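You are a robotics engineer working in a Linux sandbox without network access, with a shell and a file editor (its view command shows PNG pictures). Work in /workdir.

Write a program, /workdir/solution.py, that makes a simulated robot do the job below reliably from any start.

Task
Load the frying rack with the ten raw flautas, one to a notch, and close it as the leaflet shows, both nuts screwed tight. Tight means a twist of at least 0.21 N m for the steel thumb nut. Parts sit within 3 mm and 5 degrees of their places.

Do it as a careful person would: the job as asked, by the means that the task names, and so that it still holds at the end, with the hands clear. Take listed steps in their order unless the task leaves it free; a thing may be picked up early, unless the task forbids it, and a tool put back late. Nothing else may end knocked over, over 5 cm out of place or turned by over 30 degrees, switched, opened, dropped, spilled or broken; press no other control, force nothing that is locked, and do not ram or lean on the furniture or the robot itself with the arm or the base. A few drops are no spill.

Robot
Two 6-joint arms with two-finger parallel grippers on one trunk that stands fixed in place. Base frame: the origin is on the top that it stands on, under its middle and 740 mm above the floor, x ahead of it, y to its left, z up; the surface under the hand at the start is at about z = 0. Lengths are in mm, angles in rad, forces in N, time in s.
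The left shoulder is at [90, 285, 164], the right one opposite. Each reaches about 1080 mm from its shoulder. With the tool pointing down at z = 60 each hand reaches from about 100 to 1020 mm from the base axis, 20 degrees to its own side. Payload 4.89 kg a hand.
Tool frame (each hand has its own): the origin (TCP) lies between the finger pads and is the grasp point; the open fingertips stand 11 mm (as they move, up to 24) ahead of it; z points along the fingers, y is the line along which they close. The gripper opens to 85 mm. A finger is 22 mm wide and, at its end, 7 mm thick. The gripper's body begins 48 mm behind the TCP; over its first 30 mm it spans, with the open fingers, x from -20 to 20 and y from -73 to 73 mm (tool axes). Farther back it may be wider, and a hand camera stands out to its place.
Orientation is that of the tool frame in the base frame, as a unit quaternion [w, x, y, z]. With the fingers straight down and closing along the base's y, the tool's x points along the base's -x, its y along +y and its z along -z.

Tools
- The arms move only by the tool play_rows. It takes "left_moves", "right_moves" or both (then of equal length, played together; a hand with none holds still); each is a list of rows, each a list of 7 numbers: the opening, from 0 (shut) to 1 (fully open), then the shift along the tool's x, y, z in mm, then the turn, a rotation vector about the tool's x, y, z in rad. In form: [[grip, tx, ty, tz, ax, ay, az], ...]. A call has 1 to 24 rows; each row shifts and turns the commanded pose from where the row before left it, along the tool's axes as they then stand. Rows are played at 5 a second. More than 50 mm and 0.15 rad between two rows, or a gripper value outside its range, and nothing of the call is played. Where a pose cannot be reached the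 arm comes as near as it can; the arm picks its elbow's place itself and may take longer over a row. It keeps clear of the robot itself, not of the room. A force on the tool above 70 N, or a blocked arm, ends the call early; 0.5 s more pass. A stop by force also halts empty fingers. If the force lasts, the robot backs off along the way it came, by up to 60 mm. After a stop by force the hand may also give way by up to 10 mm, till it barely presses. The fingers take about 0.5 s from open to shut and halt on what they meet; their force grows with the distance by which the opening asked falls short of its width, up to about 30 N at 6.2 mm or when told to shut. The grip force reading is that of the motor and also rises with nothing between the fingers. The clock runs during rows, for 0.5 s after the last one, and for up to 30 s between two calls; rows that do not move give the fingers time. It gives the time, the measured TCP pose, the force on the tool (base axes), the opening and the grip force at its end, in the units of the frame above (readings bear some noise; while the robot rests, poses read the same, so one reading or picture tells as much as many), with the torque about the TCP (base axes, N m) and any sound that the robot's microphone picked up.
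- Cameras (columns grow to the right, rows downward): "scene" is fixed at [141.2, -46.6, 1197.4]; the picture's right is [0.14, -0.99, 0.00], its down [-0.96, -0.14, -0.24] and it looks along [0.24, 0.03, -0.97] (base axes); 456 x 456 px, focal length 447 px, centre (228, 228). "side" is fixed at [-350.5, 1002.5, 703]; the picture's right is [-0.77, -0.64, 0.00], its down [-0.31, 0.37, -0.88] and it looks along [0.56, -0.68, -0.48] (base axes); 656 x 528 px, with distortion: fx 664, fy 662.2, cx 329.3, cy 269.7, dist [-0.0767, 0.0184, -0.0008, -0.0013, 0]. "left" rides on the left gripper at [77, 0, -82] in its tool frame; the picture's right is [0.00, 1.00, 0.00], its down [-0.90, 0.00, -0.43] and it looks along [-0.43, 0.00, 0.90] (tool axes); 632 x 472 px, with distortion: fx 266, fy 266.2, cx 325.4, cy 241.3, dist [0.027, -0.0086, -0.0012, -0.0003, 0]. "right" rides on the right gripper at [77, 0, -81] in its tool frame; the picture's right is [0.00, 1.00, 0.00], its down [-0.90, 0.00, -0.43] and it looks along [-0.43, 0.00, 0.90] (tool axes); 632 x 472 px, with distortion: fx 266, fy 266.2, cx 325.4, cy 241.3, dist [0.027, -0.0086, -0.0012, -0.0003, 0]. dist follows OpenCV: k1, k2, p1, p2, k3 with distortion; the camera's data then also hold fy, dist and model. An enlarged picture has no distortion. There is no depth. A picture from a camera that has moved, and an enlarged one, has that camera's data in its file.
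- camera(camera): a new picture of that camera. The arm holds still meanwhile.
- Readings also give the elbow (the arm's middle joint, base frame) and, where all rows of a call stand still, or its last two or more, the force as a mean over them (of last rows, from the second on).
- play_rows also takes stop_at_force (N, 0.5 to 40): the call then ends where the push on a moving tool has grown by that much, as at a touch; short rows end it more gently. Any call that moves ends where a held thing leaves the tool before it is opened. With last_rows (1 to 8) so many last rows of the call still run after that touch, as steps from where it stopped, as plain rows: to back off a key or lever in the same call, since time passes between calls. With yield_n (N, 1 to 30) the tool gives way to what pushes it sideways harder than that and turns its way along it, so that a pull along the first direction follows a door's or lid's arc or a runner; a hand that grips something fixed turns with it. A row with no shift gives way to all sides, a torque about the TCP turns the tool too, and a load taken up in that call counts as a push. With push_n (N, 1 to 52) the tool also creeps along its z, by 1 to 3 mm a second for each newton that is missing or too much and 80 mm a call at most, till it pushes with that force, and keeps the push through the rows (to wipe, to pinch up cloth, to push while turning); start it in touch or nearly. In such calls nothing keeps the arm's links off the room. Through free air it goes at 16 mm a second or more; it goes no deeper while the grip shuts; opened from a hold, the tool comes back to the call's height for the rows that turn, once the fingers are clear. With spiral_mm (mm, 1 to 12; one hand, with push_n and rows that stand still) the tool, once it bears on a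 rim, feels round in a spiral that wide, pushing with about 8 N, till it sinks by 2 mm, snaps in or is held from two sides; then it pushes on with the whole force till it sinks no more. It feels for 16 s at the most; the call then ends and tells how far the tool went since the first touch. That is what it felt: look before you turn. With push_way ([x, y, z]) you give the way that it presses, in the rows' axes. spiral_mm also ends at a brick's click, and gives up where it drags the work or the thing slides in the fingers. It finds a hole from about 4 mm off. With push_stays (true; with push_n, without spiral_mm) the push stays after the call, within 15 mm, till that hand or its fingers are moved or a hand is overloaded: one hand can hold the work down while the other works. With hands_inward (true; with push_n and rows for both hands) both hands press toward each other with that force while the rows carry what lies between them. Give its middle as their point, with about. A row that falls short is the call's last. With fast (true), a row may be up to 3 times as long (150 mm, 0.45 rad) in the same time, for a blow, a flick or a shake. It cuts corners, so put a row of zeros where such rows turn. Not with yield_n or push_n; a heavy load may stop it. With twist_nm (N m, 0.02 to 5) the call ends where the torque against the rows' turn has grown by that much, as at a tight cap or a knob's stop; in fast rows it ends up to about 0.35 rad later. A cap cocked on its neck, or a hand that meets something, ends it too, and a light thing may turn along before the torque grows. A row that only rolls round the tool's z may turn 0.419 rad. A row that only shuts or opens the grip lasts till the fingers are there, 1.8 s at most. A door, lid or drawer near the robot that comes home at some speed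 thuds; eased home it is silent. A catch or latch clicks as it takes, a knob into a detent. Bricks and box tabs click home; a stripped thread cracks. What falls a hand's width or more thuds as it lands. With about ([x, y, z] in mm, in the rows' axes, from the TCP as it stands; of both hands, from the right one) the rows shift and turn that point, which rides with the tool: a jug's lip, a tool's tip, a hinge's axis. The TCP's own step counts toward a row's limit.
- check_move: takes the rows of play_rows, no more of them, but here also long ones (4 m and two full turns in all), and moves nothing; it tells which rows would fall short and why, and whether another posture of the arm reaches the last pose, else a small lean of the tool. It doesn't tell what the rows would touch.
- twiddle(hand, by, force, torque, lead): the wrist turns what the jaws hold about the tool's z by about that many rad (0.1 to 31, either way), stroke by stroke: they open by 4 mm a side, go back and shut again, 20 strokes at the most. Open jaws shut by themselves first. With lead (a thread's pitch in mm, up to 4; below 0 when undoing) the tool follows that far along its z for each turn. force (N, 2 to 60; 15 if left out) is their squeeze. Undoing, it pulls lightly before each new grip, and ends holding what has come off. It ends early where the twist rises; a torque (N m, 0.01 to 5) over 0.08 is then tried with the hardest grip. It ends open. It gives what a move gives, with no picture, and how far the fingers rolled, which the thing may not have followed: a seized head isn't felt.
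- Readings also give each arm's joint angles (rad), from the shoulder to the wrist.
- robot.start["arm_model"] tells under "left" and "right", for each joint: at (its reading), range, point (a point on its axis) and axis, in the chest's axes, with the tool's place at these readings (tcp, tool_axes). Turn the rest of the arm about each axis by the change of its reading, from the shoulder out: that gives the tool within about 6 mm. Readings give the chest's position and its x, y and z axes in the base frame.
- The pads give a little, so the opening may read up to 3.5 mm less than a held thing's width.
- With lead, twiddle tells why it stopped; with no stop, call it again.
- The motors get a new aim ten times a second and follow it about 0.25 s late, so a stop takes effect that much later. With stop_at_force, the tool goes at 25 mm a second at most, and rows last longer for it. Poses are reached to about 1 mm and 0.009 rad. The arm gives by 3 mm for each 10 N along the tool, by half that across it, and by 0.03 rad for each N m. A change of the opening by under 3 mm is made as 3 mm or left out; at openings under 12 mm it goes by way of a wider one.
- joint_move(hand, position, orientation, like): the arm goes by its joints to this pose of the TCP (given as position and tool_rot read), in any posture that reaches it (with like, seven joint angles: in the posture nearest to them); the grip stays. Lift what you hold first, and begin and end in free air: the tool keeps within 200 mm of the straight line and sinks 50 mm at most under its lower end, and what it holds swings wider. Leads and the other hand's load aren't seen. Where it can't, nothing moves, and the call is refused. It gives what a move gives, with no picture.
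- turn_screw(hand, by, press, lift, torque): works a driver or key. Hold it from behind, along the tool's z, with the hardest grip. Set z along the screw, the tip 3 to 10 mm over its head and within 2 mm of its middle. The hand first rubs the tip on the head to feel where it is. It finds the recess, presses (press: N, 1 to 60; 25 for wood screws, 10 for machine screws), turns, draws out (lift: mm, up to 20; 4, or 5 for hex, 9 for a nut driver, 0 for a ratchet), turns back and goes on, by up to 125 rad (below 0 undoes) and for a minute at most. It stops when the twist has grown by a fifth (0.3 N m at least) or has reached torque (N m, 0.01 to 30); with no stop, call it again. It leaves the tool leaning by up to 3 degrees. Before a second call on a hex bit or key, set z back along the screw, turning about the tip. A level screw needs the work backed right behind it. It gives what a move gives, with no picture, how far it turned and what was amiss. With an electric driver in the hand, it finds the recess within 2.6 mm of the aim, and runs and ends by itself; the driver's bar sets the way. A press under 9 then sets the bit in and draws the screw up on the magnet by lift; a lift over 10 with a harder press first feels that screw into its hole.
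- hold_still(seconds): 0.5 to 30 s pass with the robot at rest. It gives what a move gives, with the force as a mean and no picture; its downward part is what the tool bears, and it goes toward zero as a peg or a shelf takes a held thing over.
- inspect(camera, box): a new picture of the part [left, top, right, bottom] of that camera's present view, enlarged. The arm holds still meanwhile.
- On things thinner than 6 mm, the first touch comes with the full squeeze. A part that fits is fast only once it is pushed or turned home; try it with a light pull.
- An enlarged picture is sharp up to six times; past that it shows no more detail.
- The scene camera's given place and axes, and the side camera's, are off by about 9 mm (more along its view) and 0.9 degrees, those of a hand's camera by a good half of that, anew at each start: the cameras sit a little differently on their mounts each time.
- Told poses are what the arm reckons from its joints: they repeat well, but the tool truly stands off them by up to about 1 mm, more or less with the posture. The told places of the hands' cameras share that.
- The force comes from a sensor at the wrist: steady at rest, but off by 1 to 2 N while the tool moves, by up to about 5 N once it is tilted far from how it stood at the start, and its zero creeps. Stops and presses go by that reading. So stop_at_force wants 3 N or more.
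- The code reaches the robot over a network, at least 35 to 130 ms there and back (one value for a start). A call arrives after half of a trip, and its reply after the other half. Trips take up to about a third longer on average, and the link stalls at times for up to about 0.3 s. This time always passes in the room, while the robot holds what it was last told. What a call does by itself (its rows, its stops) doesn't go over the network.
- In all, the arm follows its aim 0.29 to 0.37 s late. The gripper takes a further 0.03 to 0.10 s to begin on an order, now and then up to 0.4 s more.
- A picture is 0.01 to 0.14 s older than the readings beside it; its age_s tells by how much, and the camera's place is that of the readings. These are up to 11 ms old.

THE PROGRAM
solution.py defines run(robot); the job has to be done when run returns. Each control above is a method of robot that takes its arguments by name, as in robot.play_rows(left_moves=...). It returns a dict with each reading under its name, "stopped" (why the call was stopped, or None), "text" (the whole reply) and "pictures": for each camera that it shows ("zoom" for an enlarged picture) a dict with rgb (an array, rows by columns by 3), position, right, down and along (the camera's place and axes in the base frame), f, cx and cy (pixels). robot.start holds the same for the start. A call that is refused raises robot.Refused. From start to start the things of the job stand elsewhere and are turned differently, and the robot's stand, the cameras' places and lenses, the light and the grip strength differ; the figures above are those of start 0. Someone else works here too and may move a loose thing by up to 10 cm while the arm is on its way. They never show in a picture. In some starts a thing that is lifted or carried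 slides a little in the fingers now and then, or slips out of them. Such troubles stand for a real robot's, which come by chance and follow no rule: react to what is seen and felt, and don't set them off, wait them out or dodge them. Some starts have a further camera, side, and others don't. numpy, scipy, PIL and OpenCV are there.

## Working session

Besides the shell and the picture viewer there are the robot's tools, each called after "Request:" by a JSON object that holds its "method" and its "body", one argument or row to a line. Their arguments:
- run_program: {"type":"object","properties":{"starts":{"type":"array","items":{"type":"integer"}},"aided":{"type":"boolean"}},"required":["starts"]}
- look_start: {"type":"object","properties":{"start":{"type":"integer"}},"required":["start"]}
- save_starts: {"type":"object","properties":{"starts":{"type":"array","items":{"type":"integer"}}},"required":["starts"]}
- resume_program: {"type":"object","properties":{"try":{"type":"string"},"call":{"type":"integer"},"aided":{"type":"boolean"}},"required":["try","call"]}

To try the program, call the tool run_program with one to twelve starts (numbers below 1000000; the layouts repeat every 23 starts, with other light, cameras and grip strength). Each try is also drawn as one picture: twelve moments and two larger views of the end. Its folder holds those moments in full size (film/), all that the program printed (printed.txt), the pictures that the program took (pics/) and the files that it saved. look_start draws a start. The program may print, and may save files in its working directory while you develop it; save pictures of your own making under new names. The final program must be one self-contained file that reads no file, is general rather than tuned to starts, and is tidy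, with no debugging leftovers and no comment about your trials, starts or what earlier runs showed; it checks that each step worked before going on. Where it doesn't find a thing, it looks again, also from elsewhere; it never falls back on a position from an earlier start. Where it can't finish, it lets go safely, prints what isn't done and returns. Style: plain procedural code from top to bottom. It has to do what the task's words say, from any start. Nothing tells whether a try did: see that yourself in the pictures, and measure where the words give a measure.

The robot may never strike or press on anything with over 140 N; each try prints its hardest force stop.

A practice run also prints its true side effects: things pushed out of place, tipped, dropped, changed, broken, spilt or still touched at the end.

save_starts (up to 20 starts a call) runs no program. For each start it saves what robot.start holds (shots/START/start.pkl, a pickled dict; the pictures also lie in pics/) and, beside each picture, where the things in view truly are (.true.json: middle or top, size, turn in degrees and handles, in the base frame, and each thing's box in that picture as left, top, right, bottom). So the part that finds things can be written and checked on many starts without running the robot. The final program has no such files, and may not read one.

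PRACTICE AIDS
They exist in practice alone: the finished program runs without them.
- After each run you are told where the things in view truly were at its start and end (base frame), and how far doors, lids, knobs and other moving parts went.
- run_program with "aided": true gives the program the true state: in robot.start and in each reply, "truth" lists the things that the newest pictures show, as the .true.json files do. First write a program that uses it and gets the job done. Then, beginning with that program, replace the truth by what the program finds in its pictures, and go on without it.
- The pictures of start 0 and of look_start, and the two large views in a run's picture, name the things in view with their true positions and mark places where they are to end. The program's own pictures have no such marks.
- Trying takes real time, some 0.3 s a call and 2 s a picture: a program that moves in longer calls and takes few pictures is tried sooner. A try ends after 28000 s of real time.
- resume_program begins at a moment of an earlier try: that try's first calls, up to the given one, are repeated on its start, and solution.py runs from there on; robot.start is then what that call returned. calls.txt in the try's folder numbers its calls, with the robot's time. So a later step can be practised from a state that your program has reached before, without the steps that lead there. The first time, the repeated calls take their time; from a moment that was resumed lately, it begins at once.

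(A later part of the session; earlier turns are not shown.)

```bash
cd /workdir && sed -n 330,640p src/f_job.py
```

```text
    def room(option):
        width, strokes = WIDTH[kind] + RELEASE[kind], (0.8, -0.8) if kind == "nut" else ()
        free = clearance(option[1], width, solids) + (1 if kind == "flauta" else 0)
        way = [shift(z=z) @ option[1] for z in (15, 40, 80)] + [option[1] @ turn(z=angle) for angle in strokes]
        return min([free] + [clearance(T, width, solids) + 2 for T in way if free > 1])

    part = S["held"]
    kind, solids, options = part["kind"], obstacles(), []
    angles = np.arange(0, 6.28, np.pi / 12 if kind in SMALL else np.pi)
    for angle, drop in itertools.product(angles, range(0, 24, 2) if kind == "spacer" else [0]):
        goal = shift(z=drop) @ S["rack"]["frame"] @ seat @ turn(z=angle) @ inverse(part["in hand"])
        if norm(lean_and_yaw(goal)[0]) < FITTING.get(kind, PITCHES)[1]:
            options.append((effort(goal) + drop / 10, goal, seat @ turn(z=angle), drop))
    for _, goal, turned, drop in itertools.islice(best_first(options, room), 30):
        if reachable(shift(z=120) @ goal, goal):
            return turned, drop
    return None


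def over_seat(part, seat, rise, aside=(0.0, 0.0)):
    """The tool frame that has the part so far above its seat, and aside along x and y."""
    return shift(*aside, rise) @ S["rack"]["frame"] @ seat @ inverse(part["in hand"])


def height_over(seat):
    return place_of(S["held"])[2] - apply(S["rack"]["frame"], seat[:3, 3])[2]


def slide_down(seat, rises, rest):
    """Lowers the held part along the posts, through these rises, till it bears at about the rise rest. Where it
    catches, it is rubbed to and fro under a light push, each time along another line."""
    def bears():
        return reading("force")[2] - hanging[2] > 2

    part, hanging, aside, strokes = S["held"], reading("force"), np.zeros(2), 0
    for rise in rises:
        while feel(over_seat(part, seat, rise, aside), 3, step=2.0) or bears():
            caught, first = height_over(seat), strokes
            while strokes == first or bears():
                strokes += 1
                near_enough = 0 if strokes < 5 else 6 if strokes < 13 else 40 if part["kind"] == "spacer" else 12
                if caught < rest + near_enough:
                    return
                if strokes > 16:
                    raise Setback("the %s catches on a post" % part["kind"])
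                way = (1.7 + 0.1 * strokes) * np.array([np.cos(2.4 * strokes), np.sin(2.4 * strokes)])
                play([over_seat(part, seat, caught - 1.5, aside + np.sin(phase) * way)
                      for phase in np.arange(11) * np.pi / 5])
            aside += 0.12 * (reading("force") - hanging)[:2]
    if rises[-1] > rest:
        feel(over_seat(part, seat, rest - 3, aside), 3, step=1.0)


def put_in(seat, drop):
    """Lowers the held part onto its seat in the rack, or to drop above it, and lets it go."""
    part = S["held"]
    kind, underside = part["kind"], apply(seat, kind_skin(part["kind"]))[:, 2].min()
    high, low = POST_TOP + 40 - underside, 24 if kind == "flauta" else POST_TOP + 10 - underside
    part["tries"] += 1
    part["bound for"] = seat
    travel(over_seat(part, seat, high))
    for rise, slack, margin in ((high, 2.0, 90), (low, 0.8, 50)):
        if rise == low and feel(over_seat(part, seat, low), 4):
            raise Setback("the %s met something above the rack" % kind)
        picture = shoot(part_skin(part), margin)
        follow_rack(picture, slack, kind != "flauta")
        if not look_in_hand(picture) and rise == low:
            raise Setback("the %s doesn't show between the fingers" % kind)
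    S["rack is"] = "known"
    move(over_seat(part, seat, low - 3))
    if kind == "flauta":
        feel(over_seat(part, seat, 0), 3, step=2.0)
        if height_over(seat) > 9:
            raise Setback("the flauta didn't go into its notch")
    else:
        rest = THREAD_START if kind == "nut" else drop
        last = rest if drop > 3 else rest + 4
        stops = np.array([POST_TOP - 2, POST_TOP - 6, SEAM + 3, SEAM - 1.5, SEAM - 5]) - underside
        slide_down(seat, [*stops[stops > last + 1], last], rest)
    if kind != "nut":
        let_go()
    S["held"] = None
    count_as_seated(part)
    if kind != "nut":
        move(over_seat(part, seat, max(low + 25, 70)))


def count_as_seated(part):
    """Takes a part to be on the seat that it was bound for, till a look tells otherwise."""
    seat = part.pop("bound for")
    part.update(seat=seat, frame=S["rack"]["frame"] @ seat, placings=part.get("placings", 0) + 1, askew=False)
    if part["kind"] != "nut":
        S["to confirm"] = [other for other in parts_of(part["kind"]) if "seat" in other and (
            other is part or part["kind"] == "flauta" and abs(other["seat"][2, 3] - seat[2, 3]) < 1)]


def confirm():
    """Sees that the parts just placed sit on their seats, from up to three sides; one that doesn't is loose again."""
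    kind = S["to confirm"][0]["kind"]
    points = np.concatenate([part_skin(part) for part in S["to confirm"]])
    for twist in (None, 0.0, 0.9):
        picture = shoot(points, 50) if twist is None else look_at(points.mean(0), 280, 130, twist)
        if picture:
            follow_rack(picture, 1.5, False)
            slack = 1.5 if twist is None else 3.5
            found = [fitted(part, [picture], slack, solids_but(part)) for part in S["to confirm"]]
            astray = [(part, seen) for part, seen in zip(S["to confirm"], found) if not sits(part, seen)]
            S["to confirm"] = [part for part, _ in astray]
        if not S["to confirm"]:
            return
    S["to confirm"] = []
    for part, seen in astray:
        del part["seat"]
        part.update(frame=seen["frame"], askew=True)
        if seen["likeness"] < LEAST_LIKENESS[kind] - 0.1:
            forget(part)
    raise Setback("a %s isn't on its seat" % kind)


def sits(part, seen):
    """Whether a part is seen where it counts as seated. Notches and posts leave it play in one direction at most."""
    along, across, up = abs((inverse(part["frame"]) @ seen["frame"])[:3, 3])
    return (seen["likeness"] > LEAST_LIKENESS[part["kind"]] - 0.2 and along < 1.8 + 0.6 * part["placings"]
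            and across < 5 and up < 3.5)


def twiddle(by, twist):
    """Turns the nut between the fingers by so many rad, or till it is tight. Gives whether the twist got there."""
    reply = call("twiddle", hand=S["hand"], by=by, force=15, torque=twist, lead=np.copysign(PITCH_OF_THREAD, by))
    S["opening"][S["hand"]], S["aim"][S["hand"]] = float(reading("width")), tool()
    return "torque" in (reply["stopped"] or "")


def screw_on(nut):
    """Gives the nut that was last put on a post some turns. It is tight once the twist is reached on its seat."""
    if "rise" in nut:
        over = over_seat(nut, nut["seat"], 70)
        if norm(tool()[:3, 3] - over[:3, 3]) > 15:
            travel(over)
        set_opening(WIDTH["nut"] + SPARE["nut"])
        picture = shoot(part_skin(nut), 60)
        follow_rack(picture, 1.0, True)
        lifted = dict(nut, frame=shift(z=nut["rise"]) @ nut["frame"])
        seen = fit(lifted, [picture], [0.7, 0.7, 2.5, 0, 0, 0], others=solids_but(nut))
        if seen["likeness"] < 0.35:
            forget(nut)
            raise Setback("the nut isn't on its post")
        nut["rise"] = place_of(seen)[2] - place_of(nut)[2]
        if nut["stopped"] and nut["rise"] < 2.5:
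            nut["tight"] = True
            return
        grip = seen["frame"] @ inverse(nut["in hand"])
        move(shift(z=25) @ grip)
        if feel(grip, 4, step=3.5):
            raise Setback("the fingers met something beside the nut")
        if nut["stopped"]:
            twiddle(-6, TWIST)
    nut.update(rise=nut.get("rise", THREAD_START), stopped=False, rounds=nut.get("rounds", 0) + 1)
    before = tool()[2, 3]
    nut["stopped"] = twiddle(25, TWIST if nut["rounds"] < 6 else LEAST_TWIST)
    nut["rise"] = max(nut["rise"] + tool()[2, 3] - before, 0)
    move(over_seat(nut, nut["seat"], 70))


# ---------------------------------------------------------------- the job

def leaflet():
    """What goes into the rack, in its order: the kind of each part and its seat in the rack's frame. The notches are
    filled from the right, so that no flauta is carried over the others."""
    def flautas(z):
        return [("flauta", flat(x, 0, z, np.pi / 2)) for x in NOTCHES[::1 if S["rack"]["frame"][1, 0] > 0 else -1]]

    def pair(kind, z):
        return [(kind, shift(x, 0, z)) for x in (-POST, POST)]

    return (flautas(25.5) + pair("spacer", 28.5) + [("tier", shift(z=43.5))] + flautas(63.5) + pair("spacer", 66.5)
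            + [("grid", shift(z=81.5)), ("handle", shift(z=89.5))] + pair("nut", 108.5))


def steps_left():
    done = [part["seat"][:3, 3] for part in S["parts"] if "seat" in part and part.get("tight", part["kind"] != "nut")]
    return [(kind, seat) for kind, seat in leaflet() if not any(norm(seat[:3, 3] - place) < 1 for place in done)]


def work_on(kind, seat):
    """Does what comes next on the way to getting a part of this kind onto its seat."""
    if S["rack is"] == "lost":
        if S["held"] and kind in PLATES:
            set_down()
        find_rack()
    if S["to confirm"]:
        return confirm()
    for nut in parts_of("nut"):
        if "seat" in nut and not nut.get("tight"):
            return screw_on(nut)
    if not S["held"]:
        if kind in S["to seek"] or not loose(kind):
            search(SMALL if kind in SMALL else PLATES if kind in PLATES else [kind], [kind], True)
        if not loose(kind):
            raise GiveUp("no %s is to be found" % kind)
        in_the_way = [part for part in loose(kind) if distance(SHAPES["base"][0], apply(
            inverse(S["rack"]["frame"]), part_skin(part) * [1, 1, 0])).min() < 8]
        take(in_the_way or loose(kind))
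    choice = S["held"]["tries"] < 3 and fits_as_held(kind, S["held"]["in hand"][:3, 2]) and choose_seat(seat)
    if choice:
        put_in(*choice)
    else:
        set_down()


def back_off():
    """Takes the hand out of whatever it was doing. A part that was lost right over its seat may well be on it."""
    part = S["held"]
    over_it = part and "bound for" in part and norm((S["rack"]["frame"] @ part["bound for"] - part["frame"])[:2, 3]) < 6
    if part and not holds(part):
        S["held"] = None
        if over_it:
            part.update(rise=THREAD_START, stopped=False)
            count_as_seated(part)
        else:
            forget(part)
    elif part and part["tries"] == 2:
        S["rack is"] = "lost"
    ways_out = [raised(aim(), 190), aim() @ shift(z=-70)][::1 if over_it else -1] if aim()[2, 3] < 190 else []
    for T in itertools.islice(filter(passes, ways_out), 1):
        play(route([T], 15.0))


def set_up(robot):
    start = robot.start
    rack = dict(kind="base", frame=shift(340, 20))
    S.update(robot=robot, reading=start, hand="right", held=None, parts=[], rack=rack, aim={}, floor={},
             opening={hand: FULL_OPENING for hand in SIDE}, mount={hand: np.eye(4) for hand in SIDE},
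             shoulders={hand: np.add(start["arm_model"][hand]["point"][0], start["chest position"]) for hand in SIDE})
    S["to confirm"], S["to seek"], S["rack is"] = [], set(), "lost"
    S["lens"] = {hand: start["pictures"][hand] for hand in SIDE}
    S["last seen"] = {kind: np.array([380.0, -330] if kind not in SMALL else [190.0, -330]) for kind in COUNT}
    S["last seen"]["flauta"] = np.array([360.0, 290])


def survey():
    """Calibrates both cameras and finds all parts."""
    use("right")
    find_rack()
    if missing("base"):
        S["parts"].append(S["rack"])
    calibrate()
    search(PLATES, PLATES, False)
    find_under(loose(*PLATES), "tray")
    search(SMALL, SMALL, False)
    use("left")
    calibrate()
    search(["flauta"], ["flauta"], False)
    find_under(loose("flauta"), "board")
    S["homes"] = [dict(part) for part in loose("flauta", *PLATES)]
    S["rack is"] = "known"


def load_and_close():
    attempts, setbacks, troubled = [], [], False
    while steps_left():
        step = len(steps_left())
        attempts.append(step)
        S["setbacks"] = setbacks.count(step)
        if attempts.count(step) > 20:
            raise GiveUp("a %s wouldn't go into its place" % steps_left()[0][0])
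        try:
            if troubled:
                back_off()
            troubled = False
            if "homes" not in S:
                survey()
            work_on(*steps_left()[0])
        except Setback as setback:
            print("Trying again:", setback)
            setbacks.append(step)
            troubled = True


def stand_clear():
    """Puts down what is still held and takes both hands aside."""
    for _ in range(3):
        try:
            back_off()
            if S["held"]:
                set_down()
            use("left")
            return use("right")
        except (GiveUp, Setback) as why:
            print("The hands aren't clear yet:", why)


def run(robot):
    set_up(robot)
    try:
        load_and_close()
        print("The rack is loaded and closed, and both nuts are tight.")
    except GiveUp as why:
        print("Stopped, as %s. Not yet in place: %s." % (why, ", ".join(kind for kind, _ in steps_left())))
    stand_clear()
```

```bash
cd /workdir && cat hooks.py resm.py dev.py ed.py lg.sh br.sh show.py; cat /tmp/st2.py; cat /tmp/g1.py; nproc; free -g
```

```text
# ======== development hooks (not part of the final program)
import base64, pickle, time, traceback, zlib
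np.set_printoptions(precision=2, suppress=True, linewidth=200)
DEV = dict(calls=0, pics=[], states={}, depth=0, log=open("log.txt", "w"), t0=time.time())
def say(*a):
    print("[%d t=%.0f w=%.0f]" % (DEV["calls"], S.get("reading", {}).get("t", 0), time.time() - DEV["t0"]), "  " * DEV["depth"], *a, file=DEV["log"], flush=True)
def brief(v):
    if isinstance(v, dict) and "kind" in v:
        F = v["frame"]
        return "%s%s yaw%.1f z%s L%.2f" % (v["kind"], F[:3, 3].round(1), np.degrees(heading(F)), F[:3, 2].round(3), v.get("likeness", 0))
    if isinstance(v, dict) and "rgb" in v: return "pic%s" % v.get("n")
    if isinstance(v, np.ndarray) and v.shape == (4, 4):
        lean, yaw = lean_and_yaw(v)
        return "T%s yaw%.2f lean%s" % (v[:3, 3].round(1), yaw, lean[:2].round(3)) if v[2, 2] < 0 else "F%s" % v[:3, 3].round(1)
    if isinstance(v, (list, tuple)): return "[" + ", ".join(brief(x) for x in v[:3]) + ("..%d" % len(v) if len(v) > 3 else "") + "]"
    if callable(v): return "fn"
    if isinstance(v, (float, np.floating)): return "%.2f" % v
    return str(v)[:60]
def logged(name, after=None, enter=True):
    inner = globals()[name]
    def wrapper(*a, **k):
        if enter: say(name, *map(brief, a))
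        DEV["depth"] += 1
        try:
            r = inner(*a, **k)
        except Exception as e:
            DEV["depth"] -= 1; say(name, "raised", type(e).__name__, e); raise
        DEV["depth"] -= 1
        if after: say(name, "->", after(r, *a))
        return r
    globals()[name] = wrapper
def snapshot():
    return pickle.loads(pickle.dumps({k: v for k, v in S.items() if k not in ("robot", "reading", "lens")}))
_call, _shoot, _fill, _run, _fit, _likeness = call, shoot, work_on, run, fit, likeness
DEV["fits"] = []
def fit(*a, **k):
    r = _fit(*a, **k); DEV["fits"] = DEV["fits"][-3:] + [r]; return r
def likeness(picture, part, *a):
    r = _likeness(picture, part, *a)
    if "play" in part: DEV["L"] = r
    return r
def call(name, **k):
    DEV["calls"] += 1
    if DEV["calls"] > DEV.get("limit", 1600): raise RuntimeError("call limit")
    r = _call(name, **k)
    if name in ("twiddle",) or "spiral_mm" in k or "push_n" in k: say(name, {a: b for a, b in k.items() if "moves" not in a and a != "hand"}, {a: b for a, b in r.items() if not a.startswith(("left_", "right_", "chest")) and a not in ("text", "t", "pictures")}, tool()[:3, 3], reading("force"), reading("wrist_torque"), reading("width"))
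    elif r.get("stopped"): "changed by as much" in r["stopped"] or say("STOP", r["stopped"][:200], tool()[:3, 3], reading("force"))
    for key in r:
        if "fall short" in key and DEV.get("verbose"): say(r[key][-170:])
        if "sound" in key or "hear" in key: say("SOUND", key, r[key])
    return r
def shoot(*a):
    p = _shoot(*a); p["n"] = len(DEV["pics"])
    DEV["pics"].append(dict({k: p[k] for k in ("tool", "frame", "f", "centre", "hands", "n")}, png=cv2.imencode(".png", p["rgb"])[1], state=snapshot(), call=DEV["calls"], width=float(reading("width"))))
    return p
def work_on(kind, seat, *a):
    DEV["states"][DEV["calls"]] = snapshot(); say("==== FILL", kind, seat[:3, 3])
    _fill(kind, seat, *a)
state = lambda r, *a: "%s at %s F%s M%s w%.1f g%.1f" % (r, tool()[:3, 3].round(1), reading("force"), reading("wrist_torque"), reading("width"), reading("grip_force"))
logged("find_rack", lambda r: brief(S["rack"]))
logged("calibrate", lambda r: "%s %s %s" % (S["mount"][S["hand"]][:3, 3], 1000 * rotvec(S["mount"][S["hand"]]), brief(S["rack"])))
logged("look_at", lambda r, *a: "%s %s" % (brief(r), a[0]), False)
logged("candidates", lambda r, p, k, s, l, *a: "%s %s: %s" % (k, l, " ".join("%s%.2f" % (place_of(q).round(), q["likeness"]) for q in sorted(r, key=lambda q: -q["likeness"])[:12])), False)
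logged("choose_grip", lambda r, *a: S["hand"] + " " + brief(r), False)
_note = note
def note(part, *a):
    k = len(DEV["pics"]); r = _note(part, *a)
    if len(DEV["pics"]) > k: say("note", brief(part), "->", r, [brief(f) for f in DEV["fits"][-2:]])
    return r
logged("refit", lambda r, part, pics, s: "%s %s %s" % (r, brief(pics), brief(part)), False)
logged("follow_rack", lambda r, p, *s: "%s %s L%.2f" % (brief(p), brief(S["rack"])[:-19], DEV["L"]), False)
logged("look_in_hand", lambda r, p: "%s %s %s rot%s kept %.2f slid %.2f %s" % (r, brief(p), S["held"]["in hand"][:3, 3], (1000 * S["held"]["in hand"][:3, 2]).round(), DEV["fits"][-2]["likeness"], DEV["fits"][-1]["likeness"], (inverse(tool()) @ DEV["fits"][-1]["frame"])[:3, 3]), False)
logged("choose_seat", lambda r, *a: brief(r), False)
logged("feel", lambda r, *a: "%s err%s" % (state(r), tool()[:3, 3] - a[0][:3, 3]), False)
logged("set_opening", lambda r, *a: "%s %s" % (a[0], state(r)), False)
logged("sits", lambda r, p, s: "%s %s L%.2f %s" % (r, p["kind"], s["likeness"], (inverse(p["frame"]) @ s["frame"])[:3, 3]), False)
logged("screw_on", lambda r, n: "rise %.1f stopped %s tight %s L%.2f" % (n["rise"], n["stopped"], n.get("tight"), DEV["fits"][-1]["likeness"]), False)
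logged("slide_down", lambda r, seat, *a: "height %.1f" % height_over(seat), False)
_play = play
def play(frames, **k):
    r = _play(frames, **k)
    if len(frames) == 11 and not k and norm(frames[0][:3, 3] - frames[-1][:3, 3]) < 0.01: say("rub", state(r), tool()[:3, 3] - frames[-1][:3, 3])
    return r
logged("travel", lambda r, g: brief(g), False)
for _n in ("drag", "set_down", "back_off", "forget", "put_in"): logged(_n)
def run(robot):
    try:
        main(robot) if "main" in globals() else _run(robot)
    except Exception:
        say(traceback.format_exc()); print(traceback.format_exc()[-600:])
    for part in S["parts"]: say("END", brief(part), "seated" if "seat" in part else "")
    DEV["states"][DEV["calls"]] = snapshot()
    pickle.dump((DEV["pics"], DEV["states"]), open("log.pkl", "wb"))
def resume(robot, packed):
    S.update(pickle.loads(zlib.decompress(base64.b64decode(packed))), robot=robot, reading=robot.start)
    S["lens"] = {h: dict(rgb=np.zeros((472, 632, 3)), f=266.0, cx=325.4, cy=241.3) for h in SIDE}
"""resm.py go.py run:start:call ...: builds solution.py that resumes with whichever saved state fits robot.start"""
import sys,pickle,glob,base64,zlib,subprocess,os
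import numpy as np
table=[]
for arg in sys.argv[2:]:
    run,start,call=arg.split(':')
    d=glob.glob(f'/workdir/runs/{int(run):03d}_start{start}')[0]
    c='/tmp/cache/'+d.split('/')[-1]+'/states.pkl'
    states=pickle.load(open(c,'rb')) if os.path.exists(c) else pickle.load(open(d+'/log.pkl','rb'))[1]
    st=states[int(call)]; st.setdefault('homes',[]); st.setdefault('setbacks',0); st.setdefault('to seek',set())
    table.append((st['aim'][st['hand']][:3,3].round(1).tolist(),st['hand'],int(call),base64.b64encode(zlib.compress(pickle.dumps(st))).decode()))
    print(arg,table[-1][:3],st['to seek'],len(st['homes']),[(p['kind'],p['frame'][:3,3].round()) for p in st['parts'] if 'seat' not in p and p['kind'] in('tier','grid','handle')])
open('/tmp/resume.py','w').write(open(sys.argv[1]).read()+f'''
def main(robot):
    spot, hand, n, packed = min({table!r}, key=lambda e: norm(np.array(robot.start[e[1] + "_position"]) - e[0]))
    resume(robot, packed)
    DEV["calls"] = n
    DEV["limit"] = n + 110
    go()
''')
subprocess.run(['python3','/workdir/build.py','hooks.py','/tmp/resume.py'],cwd='/workdir')
"""offline helpers: exec the modules, load pictures, draw overlays"""
import glob,pickle,sys,time
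for f in sorted(glob.glob('/workdir/src/[a-y]_*.py')): exec(compile(open(f).read(),f,'exec'))
from surv import tile
np.set_printoptions(precision=2,suppress=True,linewidth=170)
def raw(p,c=np.zeros(6)):
    T=np.eye(4); T[:3,:3]=Rotation.from_matrix(np.stack([p['right'],p['down'],p['along']],1)).as_matrix(); T[:3,3]=p['position']
    return (dict(rgb=p['rgb'],frame=T@shift(*c[:3])@turn(*c[3:]),f=p['f'],centre=np.array([p['cx'],p['cy']])-0.5,hands=[],tag=p.get('tag')))
def survey_pics(start):
    return {p['tag']:p for p in pickle.load(open(sorted(glob.glob(f'/workdir/runs/00[89]_start{start}/log.pkl'))[-1],'rb'))}
def overlay(pic,parts,others=(),gamma=0.7,show=None,text='',scale=1):
    im=np.ascontiguousarray((255*(pic['rgb'][...,::-1]/255.)**gamma).astype(np.uint8))
    if scale!=1: im=cv2.resize(im,None,fx=scale,fy=scale,interpolation=cv2.INTER_CUBIC)
    P=lambda q: tuple(int(round(v)) for v in (q+0.5)*scale-0.5)
    if show:
        for q in edges(pic,dict(parts[0],kind=show) if parts else dict(kind=show,frame=shift(*centre_of(pic))))['pixels']: u,v=P(q); im[min(v,im.shape[0]-1),min(u,im.shape[1]-1)]=(255,255,0)
    for part in parts:
        pts,w=seen_outline(pic,part,others)
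        if not len(pts): continue
        m=match(pic,part,pts,w)[1]; ok=abs(m)<1.7*leeway(pic,part)
        for q,o in zip(project(pic,pts),ok): cv2.circle(im,P(q),1,(0,255,0) if o else (255,0,255),-1)
        cv2.putText(im,f"{part['kind'][:3]} {likeness(pic,part,others):.2f}",P(project(pic,part['frame'][:3,3])+[12,-12]),0,0.45,(0,255,255),1)
    cv2.putText(im,text,(4,16),0,0.55,(0,255,255),2)
    return im
def pose(part):
    F=part['frame']; return f"{part['kind']} {F[:3,3].round(1)} yaw {np.degrees(heading(F)):.1f} z-axis {F[:3,2].round(2)} like {part.get('likeness',0):.2f}"
def calibrated(s,run='010'):
    r,LOG=pickle.load(open(f'/workdir/runs/{run}_start{s}/log.pkl','rb')); cal=pickle.load(open(f'/workdir/v/cal{s}.pkl','rb'))
    out=[]
    for p in LOG:
        x=cal[p['hand']]; out.append(dict(p,frame=p['tool']@CAMERA@shift(*x[:3])@turn(*x[3:6])))
    return dict(r,frame=flat(*cal['right'][6:10])),out
def centre_of(p,z=0): return on_level(p,np.array([315.5,235.5]),z)
def logof(run,start=None):
    d=sorted(glob.glob(f'/workdir/runs/{int(run):03d}_start{start if start is not None else "*"}'))[0]
    pics,states=pickle.load(open(d+'/log.pkl','rb'))
    for p in pics: p['rgb']=cv2.imdecode(p['png'],1)
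    return pics,states
def enter(p):
    S.clear(); S.update(pickle.loads(pickle.dumps(p['state']))); return p
def ortho(p,F,u0,u1,v0,v1,res,grid=10,gamma=0.8):
    """rectify onto the x-y plane of frame F (x to the right, y up)"""
    X,Y=np.meshgrid(np.arange(u0,u1,res),np.arange(v1,v0,-res))
    uv=project(p,apply(F,np.stack([X,Y,0*X],-1).reshape(-1,3))).reshape(*X.shape,2).astype(np.float32)
    im=cv2.remap(np.ascontiguousarray((255*(p['rgb'][...,::-1]/255.)**gamma).astype(np.uint8)),uv[...,0],uv[...,1],cv2.INTER_CUBIC)
    for x in np.arange(np.ceil(u0/grid)*grid,u1,grid):
        for y in np.arange(np.ceil(v0/grid)*grid,v1,grid): cv2.circle(im,(int(round((x-u0)/res)),int(round((v1-y)/res))),1,(0,255,0),-1)
        if round(x/grid)%2==0: cv2.putText(im,'%d'%x,(int((x-u0)/res)-8,12),0,0.4,(0,255,255),1)
    for y in np.arange(np.ceil(v0/grid)*grid,v1,grid):
        if round(y/grid)%2==0: cv2.putText(im,'%d'%y,(0,int((v1-y)/res)+4),0,0.4,(0,255,255),1)
    return im
class Lazy:
    """the pictures of a try, loaded one at a time"""
    def __init__(self,d): self.d=d; self.n=len(glob.glob(d+'/[0-9]*.pkl'))
    def __len__(self): return self.n
    def __getitem__(self,i):
        if isinstance(i,slice): return (self[k] for k in range(*i.indices(self.n)))
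        if i>=self.n: raise IndexError
        p=pickle.load(open(f'{self.d}/{i%self.n}.pkl','rb')); p['rgb']=cv2.imdecode(p.pop('png'),1); return p
def logof(run,start=None):
    import os
    d=sorted(glob.glob(f'/workdir/runs/{int(run):03d}_start{start if start is not None else "*"}'))[0]
    c='/tmp/cache/'+d.split('/')[-1]
    if not os.path.exists(c+'/states.pkl'):
        os.makedirs(c,exist_ok=True); pics,states=pickle.load(open(d+'/log.pkl','rb'))
        for i,p in enumerate(pics): pickle.dump(p,open(f'{c}/{i}.pkl','wb'))
        pickle.dump(states,open(c+'/states.pkl','wb')); del pics
    return Lazy(c),pickle.load(open(c+'/states.pkl','rb'))
def enter(p):
    S.clear(); S.update(pickle.loads(pickle.dumps(p['state']))); S.setdefault('to seek',set()); return p
def add_board(x,y,yaw): S['parts'].append(dict(kind='board',frame=flat(x,y,0,np.radians(yaw))))
def sub(name,old,new,count=1):
    import glob
    p=glob.glob(f'/workdir/src/{name}_*.py')[0] if len(name)==1 else name
    s=open(p).read(); assert s.count(old)>=1,('NOT FOUND',old[:70]); assert count!=1 or s.count(old)==1,('MANY',old[:70])
    open(p,'w').write(s.replace(old,new))
def func(name,fn,new):
    """replace a whole top-level function"""
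    import glob,re
    p=glob.glob(f'/workdir/src/{name}_*.py')[0]; s=open(p).read()
    m=re.search(r'^def '+fn+r'\(.*?(?=\n\n\n\S|\n*\Z)',s,re.S|re.M); assert m,fn
    open(p,'w').write(s[:m.start()]+new.strip('\n')+s[m.end():])
#!/bin/bash
# lg.sh run start [from to]
f=$(ls -d /workdir/runs/$(printf %03d $1)_start$2)/log.txt
sed -E 's/ t=[0-9]+ w=[0-9]+\] +/] /; s/ +/ /g; s/\[ /[/g; s/ z\[0\. 0\. 1\.\]//g' $f | cut -c1-${W:-190} | sed -n "${3:-1},${4:-\$}p"
#!/bin/bash
# br.sh run start fromcall tocall
W=${W:-185} ./lg.sh $1 $2 | awk -v a=$3 -v b=$4 '{n=substr($1,2)+0} n>=a&&n<=b' | grep -vE "${X:-travel|sits -> True|follow_rack|look_at|back_off|put_in F|choose_seat}" | sed -E 's/ M\[[^]]*\]//; s/ err\[[^]]*\]//; s/ kept .*//'
"""show.py run start cols n n n...  -> v/s.png with the state AFTER each picture (next picture's state) overlaid; suffix r = raw"""
exec(open('/workdir/dev.py').read())
run,start,cols,*ns=sys.argv[1:]
pics,states=logof(run,start); ims=[]
for n in ns:
    p=pics[int(n.rstrip('r'))]; enter(p)
    if n.endswith('r'): ims.append(overlay(p,[],text=n)); continue
    im=None; parts=[q for q in S['parts'] if in_view(p,project(p,place_of(q)),-150)]
    im=overlay(p,[],text=n)
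    for q in parts:
        oth=solids_but(q); pts,w=seen_outline(p,q,oth)
        if len(pts)<3: continue
        ok=abs(match(p,q,pts,w)[1])<1.7*leeway(p,q)
        for uv,o in zip(project(p,pts),ok): cv2.circle(im,tuple(int(round(v)) for v in uv),1,(0,255,0) if o else (255,0,255),-1)
    ims.append(im)
tile(ims,int(cols),'v/s.png')
import glob,re,collections
import numpy as np
D=collections.defaultdict(list)
for f in sorted(glob.glob('runs/0[23]*/log.txt')):
    if f<'runs/028': continue
    kind=None
    for l in open(f):
        m=re.search(r'==== FILL (\w+)',l)
        if m: kind=m.group(1)
        w=f[5:-8]+l.split()[0]
        m=re.search(r'refit -> True \[(.*?)\] (\w+)\[.*L([\d.]+)',l)
        if m: D['refit '+m.group(2)].append((float(m.group(3)),w))
        m=re.search(r'sits -> (\w+) (\w+) L([\d.]+)',l)
        if m: D['sits %s %s'%(m.group(2),m.group(1))].append((float(m.group(3)),w))
        m=re.search(r'look_in_hand -> .*kept ([\d.]+) slid ([\d.]+)',l)
        if m: D['hand '+kind].append((max(float(m.group(1)),float(m.group(2))),w))
        m=re.search(r'follow_rack -> .*L([\d.]+)',l)
        if m: D['rack '+kind].append((float(m.group(1)),w))
        m=re.search(r'screw_on -> .*L([\d.]+)',l)
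        if m and 'rise 0.0 ' not in l: D['screw'].append((float(m.group(1)),w))
        m=re.search(r'candidates -> base 0: \[.*?\]([\d.]+)',l)
        if m: D['find rack '+str(kind)].append((float(m.group(1)),w))
for k in sorted(D):
    v=sorted(D[k]); a=np.array([x for x,_ in v]); print('%-20s n%4d med %.2f p5 %.2f'%(k,len(a),np.median(a),np.percentile(a,5)),' '.join('%.2f(%s)'%x for x in v[:3]))
def go():
    global leaflet
    _leaflet, n = leaflet, 19 - len(steps_left()) + 1
    leaflet = lambda: _leaflet()[:n]
    load_and_close()
    if S["to confirm"]: confirm()
2
               total        used        free      shared  buff/cache   available
Mem:               3           0           2           0           1           3
Swap:              0           0           0
```

```bash
cd /workdir && sed -i 's/    for l in open(f):/    for l in open(f):\n        if not l.strip(): continue/' /tmp/st2.py && python3 /tmp/st2.py | cut -c1-200
```

```text
find rack None       n  22 med 0.85 p5 0.80 0.79(028_start165[6) 0.80(032_start190[6) 0.80(036_start205[6)
find rack handle     n   8 med 0.32 p5 0.24 0.23(038_start211[707) 0.25(038_start211[679) 0.25(038_start211[711)
find rack spacer     n   1 med 0.58 p5 0.58 0.58(036_start203[663)
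hand flauta          n 341 med 0.77 p5 0.50 0.35(038_start215[168) 0.36(038_start215[408) 0.37(038_start215[216)
hand grid            n  34 med 0.65 p5 0.56 0.25(038_start211[620) 0.53(038_start211[622) 0.57(032_start190[457)
hand handle          n  37 med 0.69 p5 0.57 0.48(038_start214[540) 0.54(032_start190[511) 0.58(038_start208[750)
hand nut             n  90 med 0.85 p5 0.67 0.27(032_start190[647) 0.58(036_start202[671) 0.58(038_start214[627)
hand spacer          n 184 med 0.79 p5 0.48 0.35(028_start165[332) 0.40(038_start208[240) 0.42(036_start202[282)
hand tier            n  40 med 0.65 p5 0.59 0.58(038_start208[299) 0.58(038_start222[355) 0.59(036_start202[311)
rack flauta          n 492 med 0.78 p5 0.67 0.56(038_start208[215) 0.57(036_start205[191) 0.61(036_start201[246)
rack grid            n  52 med 0.71 p5 0.62 0.59(036_start205[540) 0.60(038_start211[622) 0.62(036_start202[540)
rack handle          n  46 med 0.65 p5 0.58 0.55(032_start190[511) 0.57(036_start205[571) 0.58(032_start177[495)
rack nut             n 135 med 0.79 p5 0.66 0.62(036_start202[612) 0.62(036_start205[581) 0.63(036_start205[619)
rack spacer          n 246 med 0.77 p5 0.61 0.50(028_start165[289) 0.52(036_start202[510) 0.53(036_start205[227)
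rack tier            n  63 med 0.81 p5 0.59 0.55(036_start202[313) 0.56(028_start165[385) 0.58(029_start164[329)
refit flauta         n 357 med 0.86 p5 0.73 0.55(038_start222[457) 0.62(038_start215[135) 0.66(038_start211[132)
refit grid           n  45 med 0.65 p5 0.55 0.47(038_start226[1066) 0.54(032_start173[295) 0.55(036_start204[603)
refit handle         n  66 med 0.72 p5 0.54 0.44(030_start166[926) 0.45(030_start166[904) 0.53(030_start166[757)
refit nut            n 147 med 0.87 p5 0.72 0.47(032_start177[649) 0.51(038_start215[673) 0.61(035_start173[609)
refit spacer         n 214 med 0.90 p5 0.67 0.56(032_start175[185) 0.59(032_start175[236) 0.59(036_start203[543)
refit tier           n  58 med 0.72 p5 0.65 0.56(028_start165[351) 0.59(036_start205[299) 0.63(038_start226[353)
screw                n  71 med 0.86 p5 0.76 0.65(036_start202[682) 0.74(036_start205[709) 0.75(035_start173[603)
sits flauta True     n 510 med 0.79 p5 0.64 0.54(028_start166[131) 0.55(038_start215[368) 0.55(038_start215[415)
sits grid True       n  15 med 0.69 p5 0.65 0.64(036_start201[548) 0.65(032_start190[471) 0.66(038_start222[609)
sits handle True     n  15 med 0.75 p5 0.61 0.53(036_start202[575) 0.65(036_start205[581) 0.69(038_start222[636)
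sits spacer True     n  81 med 0.86 p5 0.78 0.66(038_start226[569) 0.73(028_start165[659) 0.77(028_start165[698)
sits tier True       n  20 med 0.71 p5 0.67 0.57(032_start190[247) 0.67(036_start203[411) 0.68(036_start201[343)
```

```bash
cd /workdir && X="travel|sits -> True|look_at|choose_seat" W=200 ./br.sh 38 211 572 700 | head -120; ./lg.sh 38 211 | awk '{n=substr($1,2)+0} n>=585&&n<=652' | grep -E "feel|rub" | cut -c1-200
```

```text
[572] follow_rack -> pic105 base[317.7 107.4 0.6] yaw34. L0.71
[572] ==== FILL grid [0. 0. 81.5]
[573] set_opening -> 54.4 None at [408.7 190.5 179.9] F[2.2 -1.6 0.3] w54.7 g0.1
[574] choose_grip -> right [grid[420.5 -244.8 19. ] yaw90.1 L0.81, T[398. -244.8 37. ] yaw0.00 lean[0. -0.], 44.40]
[577] refit -> True [pic106] grid[420.7 -244.6 19.7] yaw90.0 L0.63
[578] feel -> False at [399. -245.3 82.5] F[-0.6 -1.1 -0.4] w54.7 g0.2
[579] refit -> True [pic106, pic107] grid[420.8 -244.6 19.7] yaw90.0 L0.62
[581] feel -> True at [398.8 -245.3 38.5] F[0.1 -0.3 0. ] w54.5 g0.0
[582] set_opening -> 0 None at [398.6 -245.3 38.6] F[-0.8 0.1 -0.3] w44.8 g26.3
[584] put_in F[0. 0. 81.5] 0
[588] follow_rack -> pic108 base[317.7 107.1 0.5] yaw34. L0.70
[588] look_in_hand -> True pic108 [-21.81 0.09 18.94] rot[3. 2. -1000.]
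[589] feel -> False at [330.4 89.1 147.4] F[-0.4 0. -3.6] w44.8 g26.4
[590] follow_rack -> pic109 base[317.5 107.3 0.6] yaw34. L0.66
[590] look_in_hand -> True pic109 [-21.82 0.2 18.94] rot[3. 3. -1000.]
[592] feel -> False at [330.4 89.1 135.5] F[-1.1 -0.7 -2.9] w44.8 g26.5
[593] feel -> True at [330.3 88.9 134.2] F[-0.7 -0.5 -3.9] w44.8 g26.1
[594] rub False at [330.4 88.7 132.4] F[-0.4 -0.4 -3.8] w44.8 g26.5 [0.41 -0.82 -0.31]
[595] feel -> False at [330.4 88.4 131.2] F[-0.6 -0.9 -1. ] w44.8 g26.3
[596] feel -> True at [330.3 88.7 120.2] F[0.1 0.1 -3.5] w44.4 g25.7
[597] rub False at [330.7 89.2 119. ] F[-0.9 0.1 -3.1] w44.4 g25.5 [0.69 -0.31 0.25]
[598] feel -> True at [330.5 89.2 116.9] F[-1.9 -1.1 0.7] w44.4 g25.6
[599] rub False at [330.3 89.3 116.6] F[0.7 3.4 0.3] w44.4 g25.3 [0.32 -0.26 1.15]
[600] rub False at [330.3 89.1 116.1] F[1.3 1.3 2.3] w44.4 g25.7 [0.32 -0.46 0.65]
[601] rub False at [330.1 89.3 116. ] F[-1.7 -1.3 4.3] w44.4 g25.1 [0.12 -0.26 0.55]
[602] rub False at [330.5 88.8 116.1] F[0.5 0.3 1.1] w44.4 g25.5 [0.52 -0.76 0.65]
[603] rub False at [330.4 89.3 116. ] F[-0.4 0.8 -0.9] w44.4 g25.1 [0.42 -0.26 0.55]
[604] rub False at [330.3 89.2 115.7] F[1.3 2.6 -1.2] w44.4 g25.2 [0.32 -0.36 0.25]
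[605] feel -> True at [330.2 89.2 115.6] F[0.1 0.2 -1.4] w44.4 g25.4
[606] rub False at [330.9 89.3 115.7] F[-2. -1.6 3.5] w44.4 g24.8 [0.7 -0.61 1.57]
[607] rub False at [330.3 89.9 115.4] F[-0.5 -2.3 1.9] w44.4 g25.3 [0.1 -0.01 1.27]
[608] rub False at [330.4 89.3 115.2] F[-1.8 -3.3 0.1] w44.4 g25.2 [0.2 -0.61 1.07]
[609] rub False at [330.9 89.6 115. ] F[-1.6 -2.7 2.5] w44.4 g25.0 [0.7 -0.31 0.87]
[610] rub False at [330.2 89.5 114.8] F[-1.4 -1.8 -1.1] w44.4 g25.7 [-0. -0.41 0.67]
[611] feel -> True at [330.1 89.3 114.7] F[-0.9 -1.3 -2. ] w44.4 g25.0
[612] rub False at [330.2 88.7 114.5] F[-0.9 -0.3 2.1] w44.4 g25.1 [0.09 -1.03 1.25]
[613] rub False at [329.6 89.5 114.1] F[-1.2 -1.1 2.5] w44.4 g24.8 [-0.51 -0.23 0.85]
[614] rub False at [329.8 89.3 113.8] F[-0.7 0. 0.6] w44.4 g25.5 [-0.31 -0.43 0.55]
[614] slide_down raised Setback the grid catches on a post
[614] put_in raised Setback the grid catches on a post
[614] back_off
[616] ==== FILL grid [0. 0. 81.5]
[617] put_in F[0. 0. 81.5] 0
[620] follow_rack -> pic110 base[317.4 107.2 0.7] yaw34. L0.65
[620] look_in_hand -> True pic110 [-22.81 0.97 21.54] rot[33. -106. -994.]
[621] feel -> False at [328.4 88.4 149.9] F[0.3 -1.2 -3.4] w44.4 g24.8
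[622] follow_rack -> pic111 base[317.6 107.3 0.7] yaw34. L0.60
[622] look_in_hand -> True pic111 [-22.44 1.46 15.23] rot[61. -149. -987.]
[624] feel -> True at [328.8 88.4 132.4] F[0.5 -0.9 -3.5] w44.4 g25.3
[625] rub False at [329.1 88.4 131.5] F[-2.1 -3.3 -3.3] w44.4 g24.8 [0.05 -0.74 0.61]
[626] feel -> False at [329. 88.5 132.6] F[-0.5 -1.6 -4.4] w44.4 g24.8
[627] feel -> False at [329. 88.5 129.1] F[0.1 -2.1 -2.5] w44.0 g24.1
[628] feel -> True at [328.7 89.2 123.1] F[-0.9 -0.6 -3.3] w43.5 g22.5
[629] rub False at [328.9 89. 122.8] F[-1.5 2.2 -1.7] w43.5 g22.5 [0.08 0.11 1.12]
[630] feel -> True at [328.6 89.2 122. ] F[-0.6 -0.5 -3.7] w43.5 g22.4
[631] rub False at [328.2 88.8 121.8] F[-2.5 0.3 -1.2] w43.5 g22.7 [-0.47 -0.5 1.3 ]
[632] rub False at [328.4 88.8 121.3] F[-2.5 0.3 -2.1] w43.5 g22.6 [-0.27 -0.5 0.8 ]
[633] feel -> True at [328.1 88.8 120.2] F[-0.8 -0.6 -2.2] w43.5 g22.9
[634] rub False at [327.8 89.3 118.8] F[-2. -0.9 -2.9] w43.5 g22.0 [-0.59 -0.18 0.22]
[635] feel -> True at [327.7 89.3 118.8] F[-0.7 -2.5 -1.6] w43.3 g22.2
[636] rub False at [327.8 89.2 118.7] F[-2.9 -1.4 -1.1] w43.3 g22.4 [-0.37 -0.31 1.37]
[637] rub False at [327.8 89.1 118.6] F[-2.5 -1.2 -0.6] w43.3 g22.3 [-0.37 -0.41 1.27]
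[638] rub False at [327.9 89.1 118.4] F[1. -1.6 -2.3] w43.3 g22.5 [-0.27 -0.41 1.07]
[639] feel -> True at [327.8 89.1 118.5] F[-0.4 -2.8 -2. ] w43.3 g22.2
[640] rub False at [328.1 89. 118.1] F[-3.4 -2.2 0.1] w43.3 g22.3 [-0.22 -0.46 1.07]
[641] rub False at [328.1 89. 117.9] F[-2.6 -1.8 0.3] w43.3 g22.2 [-0.22 -0.46 0.87]
[642] rub False at [328.2 88.9 117.7] F[-3. -2.1 -0.6] w43.3 g22.7 [-0.12 -0.56 0.67]
[643] rub False at [328.2 88.9 117.7] F[-2. -0.4 -1.1] w43.3 g21.9 [-0.12 -0.56 0.67]
[644] rub False at [328.2 88.9 117.5] F[-0.1 -2.8 0.9] w43.3 g22.4 [-0.12 -0.56 0.47]
[645] rub False at [328.3 88.9 117.6] F[-1.1 0.3 -3.6] w43.3 g22.7 [-0.02 -0.56 0.57]
[646] feel -> True at [328.2 88.9 117.7] F[-0.4 -2.1 -3.1] w43.3 g22.4
[647] rub False at [328.3 88.9 117.4] F[-1.2 -4. 2.9] w43.3 g22.8 [0.09 -0.74 1.17]
[648] rub False at [328.2 88.9 116.9] F[0. -1.5 -0.9] w43.3 g22.6 [-0.01 -0.74 0.67]
[648] slide_down raised Setback the grid catches on a post
[648] put_in raised Setback the grid catches on a post
[648] back_off
[650] STOP stopped in row 5 (right hand): the held thing left the tool; the commanded pose is now the measured one [327.9 88.8 175.4] [0.5 -1.4 -1. ]
[650] back_off raised Setback the grid left the fingers
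[650] back_off
[652] ==== FILL handle [0. 0. 89.5]
[652] find_rack
[656] candidates -> base 0: [319. 106. 8.]0.48 [317. 105. 10.]0.46 [353. 129. 10.]0.43 [336. 117. 6.]0.40 [285. 83. 7.]0.38 [302. 95. 7.]0.37
[660] candidates -> base 0: [295. 96. 10.]0.38 [318. 106. 0.]0.38 [269. 142. 0.]0.33 [347. 128. 8.]0.30 [290. 148. 9.]0.30 [316. 170. -1.]0.20
[666] candidates -> base 0: [321. 106. 8.]0.46 [321. 107. 11.]0.44 [333. 115. 5.]0.42 [301. 93. 10.]0.38 [315. 102. 9.]0.38 [357. 131. 10.]0.34
[670] candidates -> base 0: 
[674] candidates -> base 0: 
[679] candidates -> base 0: [292. 91. 8.]0.25 [264. 73. 1.]0.22 [278. 84. -5.]0.21
[683] candidates -> base 0: [291. 119. -4.]0.26 [274. 111. -2.]0.24 [288. 80. 2.]0.23 [300. 100. 2.]0.22 [268. 94. -1.]0.21
[687] candidates -> base 0: [318. 107. 4.]0.40 [330. 114. 6.]0.34 [298. 94. 7.]0.33 [353. 130. 4.]0.32 [280. 83. -3.]0.31 [372. 143. 2.]0.25
[691] candidates -> base 0: 
[695] candidates -> base 0: 
[699] candidates -> base 0: 
[589] feel -> False at [330.4 89.1 147.4] F[-0.4 0. -3.6] M[-0.04 -0.09 0.02] w44.8 g26.4 err[0.39 -0.07 0.92]
[592] feel -> False at [330.4 89.1 135.5] F[-1.1 -0.7 -2.9] M[0. -0.09 0.01] w44.8 g26.5 err[0.41 -0.42 0.92]
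[593] feel -> True at [330.3 88.9 134.2] F[-0.7 -0.5 -3.9] M[0.04 -0.14 0. ] w44.8 g26.1 err[0.31 -0.62 3.62]
[594] rub False at [330.4 88.7 132.4] F[-0.4 -0.4 -3.8] M[0.02 -0.1 -0.01] w44.8 g26.5 [0.41 -0.82 -0.31]
[595] feel -> False at [330.4 88.4 131.2] F[-0.6 -0.9 -1. ] M[-0.08 0.21 0.02] w44.8 g26.3 err[0.39 -1.11 0.62]
[596] feel -> True at [330.3 88.7 120.2] F[0.1 0.1 -3.5] M[-0.01 -0.08 -0.01] w44.4 g25.7 err[0.29 -0.81 8.12]
[597] rub False at [330.7 89.2 119. ] F[-0.9 0.1 -3.1] M[-0.02 -0.08 -0.05] w44.4 g25.5 [0.69 -0.31 0.25]
[598] feel -> True at [330.5 89.2 116.9] F[-1.9 -1.1 0.7] M[-0.02 -0.02 -0.12] w44.4 g25.6 err[0.52 -0.36 4.82]
[599] rub False at [330.3 89.3 116.6] F[0.7 3.4 0.3] M[0.16 -0.17 -0.04] w44.4 g25.3 [0.32 -0.26 1.15]
[600] rub False at [330.3 89.1 116.1] F[1.3 1.3 2.3] M[0.11 0.09 -0.08] w44.4 g25.7 [0.32 -0.46 0.65]
[601] rub False at [330.1 89.3 116. ] F[-1.7 -1.3 4.3] M[0.18 -0.17 -0.14] w44.4 g25.1 [0.12 -0.26 0.55]
[602] rub False at [330.5 88.8 116.1] F[0.5 0.3 1.1] M[0.27 -0.33 -0.17] w44.4 g25.5 [0.52 -0.76 0.65]
[603] rub False at [330.4 89.3 116. ] F[-0.4 0.8 -0.9] M[0.3 -0.27 -0.06] w44.4 g25.1 [0.42 -0.26 0.55]
[604] rub False at [330.3 89.2 115.7] F[1.3 2.6 -1.2] M[0.24 -0.2 -0.13] w44.4 g25.2 [0.32 -0.36 0.25]
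[605] feel -> True at [330.2 89.2 115.6] F[0.1 0.2 -1.4] M[0.07 -0.14 -0.01] w44.4 g25.4 err[-0. -0.71 3.52]
[606] rub False at [330.9 89.3 115.7] F[-2. -1.6 3.5] M[0.18 -0.06 -0.06] w44.4 g24.8 [0.7 -0.61 1.57]
[607] rub False at [330.3 89.9 115.4] F[-0.5 -2.3 1.9] M[0.38 -0.29 -0.1 ] w44.4 g25.3 [0.1 -0.01 1.27]
[608] rub False at [330.4 89.3 115.2] F[-1.8 -3.3 0.1] M[0.26 -0.28 -0.07] w44.4 g25.2 [0.2 -0.61 1.07]
[609] rub False at [330.9 89.6 115. ] F[-1.6 -2.7 2.5] M[0.2 -0.03 -0.02] w44.4 g25.0 [0.7 -0.31 0.87]
[610] rub False at [330.2 89.5 114.8] F[-1.4 -1.8 -1.1] M[0.16 -0.23 -0.09] w44.4 g25.7 [-0. -0.41 0.67]
[611] feel -> True at [330.1 89.3 114.7] F[-0.9 -1.3 -2. ] M[0.22 -0.25 0.01] w44.4 g25.0 err[-0.01 -0.43 2.62]
[612] rub False at [330.2 88.7 114.5] F[-0.9 -0.3 2.1] M[0.08 0. -0.17] w44.4 g25.1 [0.09 -1.03 1.25]
[613] rub False at [329.6 89.5 114.1] F[-1.2 -1.1 2.5] M[0.26 -0.25 -0.09] w44.4 g24.8 [-0.51 -0.23 0.85]
[614] rub False at [329.8 89.3 113.8] F[-0.7 0. 0.6] M[0.07 -0.19 -0.1 ] w44.4 g25.5 [-0.31 -0.43 0.55]
[621] feel -> False at [328.4 88.4 149.9] F[0.3 -1.2 -3.4] M[0.13 -0.01 0.02] w44.4 g24.8 err[-0.34 0.24 -0.02]
[624] feel -> True at [328.8 88.4 132.4] F[0.5 -0.9 -3.5] M[0.05 0.08 0.05] w44.4 g25.3 err[-0.25 -0.74 0.07]
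[625] rub False at [329.1 88.4 131.5] F[-2.1 -3.3 -3.3] M[0.15 -0.13 0.02] w44.4 g24.8 [0.05 -0.74 0.61]
[626] feel -> False at [329. 88.5 132.6] F[-0.5 -1.6 -4.4] M[0.18 -0.06 0.07] w44.4 g24.8 err[0.18 -0.39 0.27]
[627] feel -> False at [329. 88.5 129.1] F[0.1 -2.1 -2.5] M[0.21 0.11 0.06] w44.0 g24.1 err[0.18 -0.39 0.77]
[628] feel -> True at [328.7 89.2 123.1] F[-0.9 -0.6 -3.3] M[0.16 -0.14 0.12] w43.5 g22.5 err[-0.12 0.31 13.27]
[629] rub False at [328.9 89. 122.8] F[-1.5 2.2 -1.7] M[0.26 -0.1 0.29] w43.5 g22.5 [0.08 0.11 1.12]
[630] feel -> True at [328.6 89.2 122. ] F[-0.6 -0.5 -3.7] M[0.17 -0.1 0.07] w43.5 g22.4 err[-0.07 -0.1 12.17]
[631] rub False at [328.2 88.8 121.8] F[-2.5 0.3 -1.2] M[0.41 -0.16 0.26] w43.5 g22.7 [-0.47 -0.5 1.3 ]
[632] rub False at [328.4 88.8 121.3] F[-2.5 0.3 -2.1] M[0.43 -0.24 0.24] w43.5 g22.6 [-0.27 -0.5 0.8 ]
[633] feel -> True at [328.1 88.8 120.2] F[-0.8 -0.6 -2.2] M[0.24 -0.19 0.13] w43.5 g22.9 err[-0.29 -0.68 10.37]
[634] rub False at [327.8 89.3 118.8] F[-2. -0.9 -2.9] M[0.27 0.04 0.01] w43.5 g22.0 [-0.59 -0.18 0.22]
[635] feel -> True at [327.7 89.3 118.8] F[-0.7 -2.5 -1.6] M[0.19 0.16 0.17] w43.3 g22.2 err[-0.47 -0.21 8.97]
[636] rub False at [327.8 89.2 118.7] F[-2.9 -1.4 -1.1] M[0.26 0.07 0.07] w43.3 g22.4 [-0.37 -0.31 1.37]
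[637] rub False at [327.8 89.1 118.6] F[-2.5 -1.2 -0.6] M[0.28 0.17 0.07] w43.3 g22.3 [-0.37 -0.41 1.27]
[638] rub False at [327.9 89.1 118.4] F[1. -1.6 -2.3] M[0.53 -0.32 0.21] w43.3 g22.5 [-0.27 -0.41 1.07]
[639] feel -> True at [327.8 89.1 118.5] F[-0.4 -2.8 -2. ] M[0.37 -0.03 0.33] w43.3 g22.2 err[-0.52 -0.36 8.67]
[640] rub False at [328.1 89. 118.1] F[-3.4 -2.2 0.1] M[0.5 -0.17 0.29] w43.3 g22.3 [-0.22 -0.46 1.07]
[641] rub False at [328.1 89. 117.9] F[-2.6 -1.8 0.3] M[0.26 0.18 0.16] w43.3 g22.2 [-0.22 -0.46 0.87]
[642] rub False at [328.2 88.9 117.7] F[-3. -2.1 -0.6] M[0.5 -0.18 0.29] w43.3 g22.7 [-0.12 -0.56 0.67]
[643] rub False at [328.2 88.9 117.7] F[-2. -0.4 -1.1] M[0.33 0.04 0.04] w43.3 g21.9 [-0.12 -0.56 0.67]
[644] rub False at [328.2 88.9 117.5] F[-0.1 -2.8 0.9] M[0.21 0.21 0.12] w43.3 g22.4 [-0.12 -0.56 0.47]
[645] rub False at [328.3 88.9 117.6] F[-1.1 0.3 -3.6] M[0.34 -0.07 0.18] w43.3 g22.7 [-0.02 -0.56 0.57]
[646] feel -> True at [328.2 88.9 117.7] F[-0.4 -2.1 -3.1] M[0.48 -0.28 0.3 ] w43.3 g22.4 err[-0.01 -0.74 7.87]
[647] rub False at [328.3 88.9 117.4] F[-1.2 -4. 2.9] M[0.37 0.05 0.22] w43.3 g22.8 [0.09 -0.74 1.17]
[648] rub False at [328.2 88.9 116.9] F[0. -1.5 -0.9] M[0.51 -0.37 0.12] w43.3 g22.6 [-0.01 -0.74 0.67]
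```

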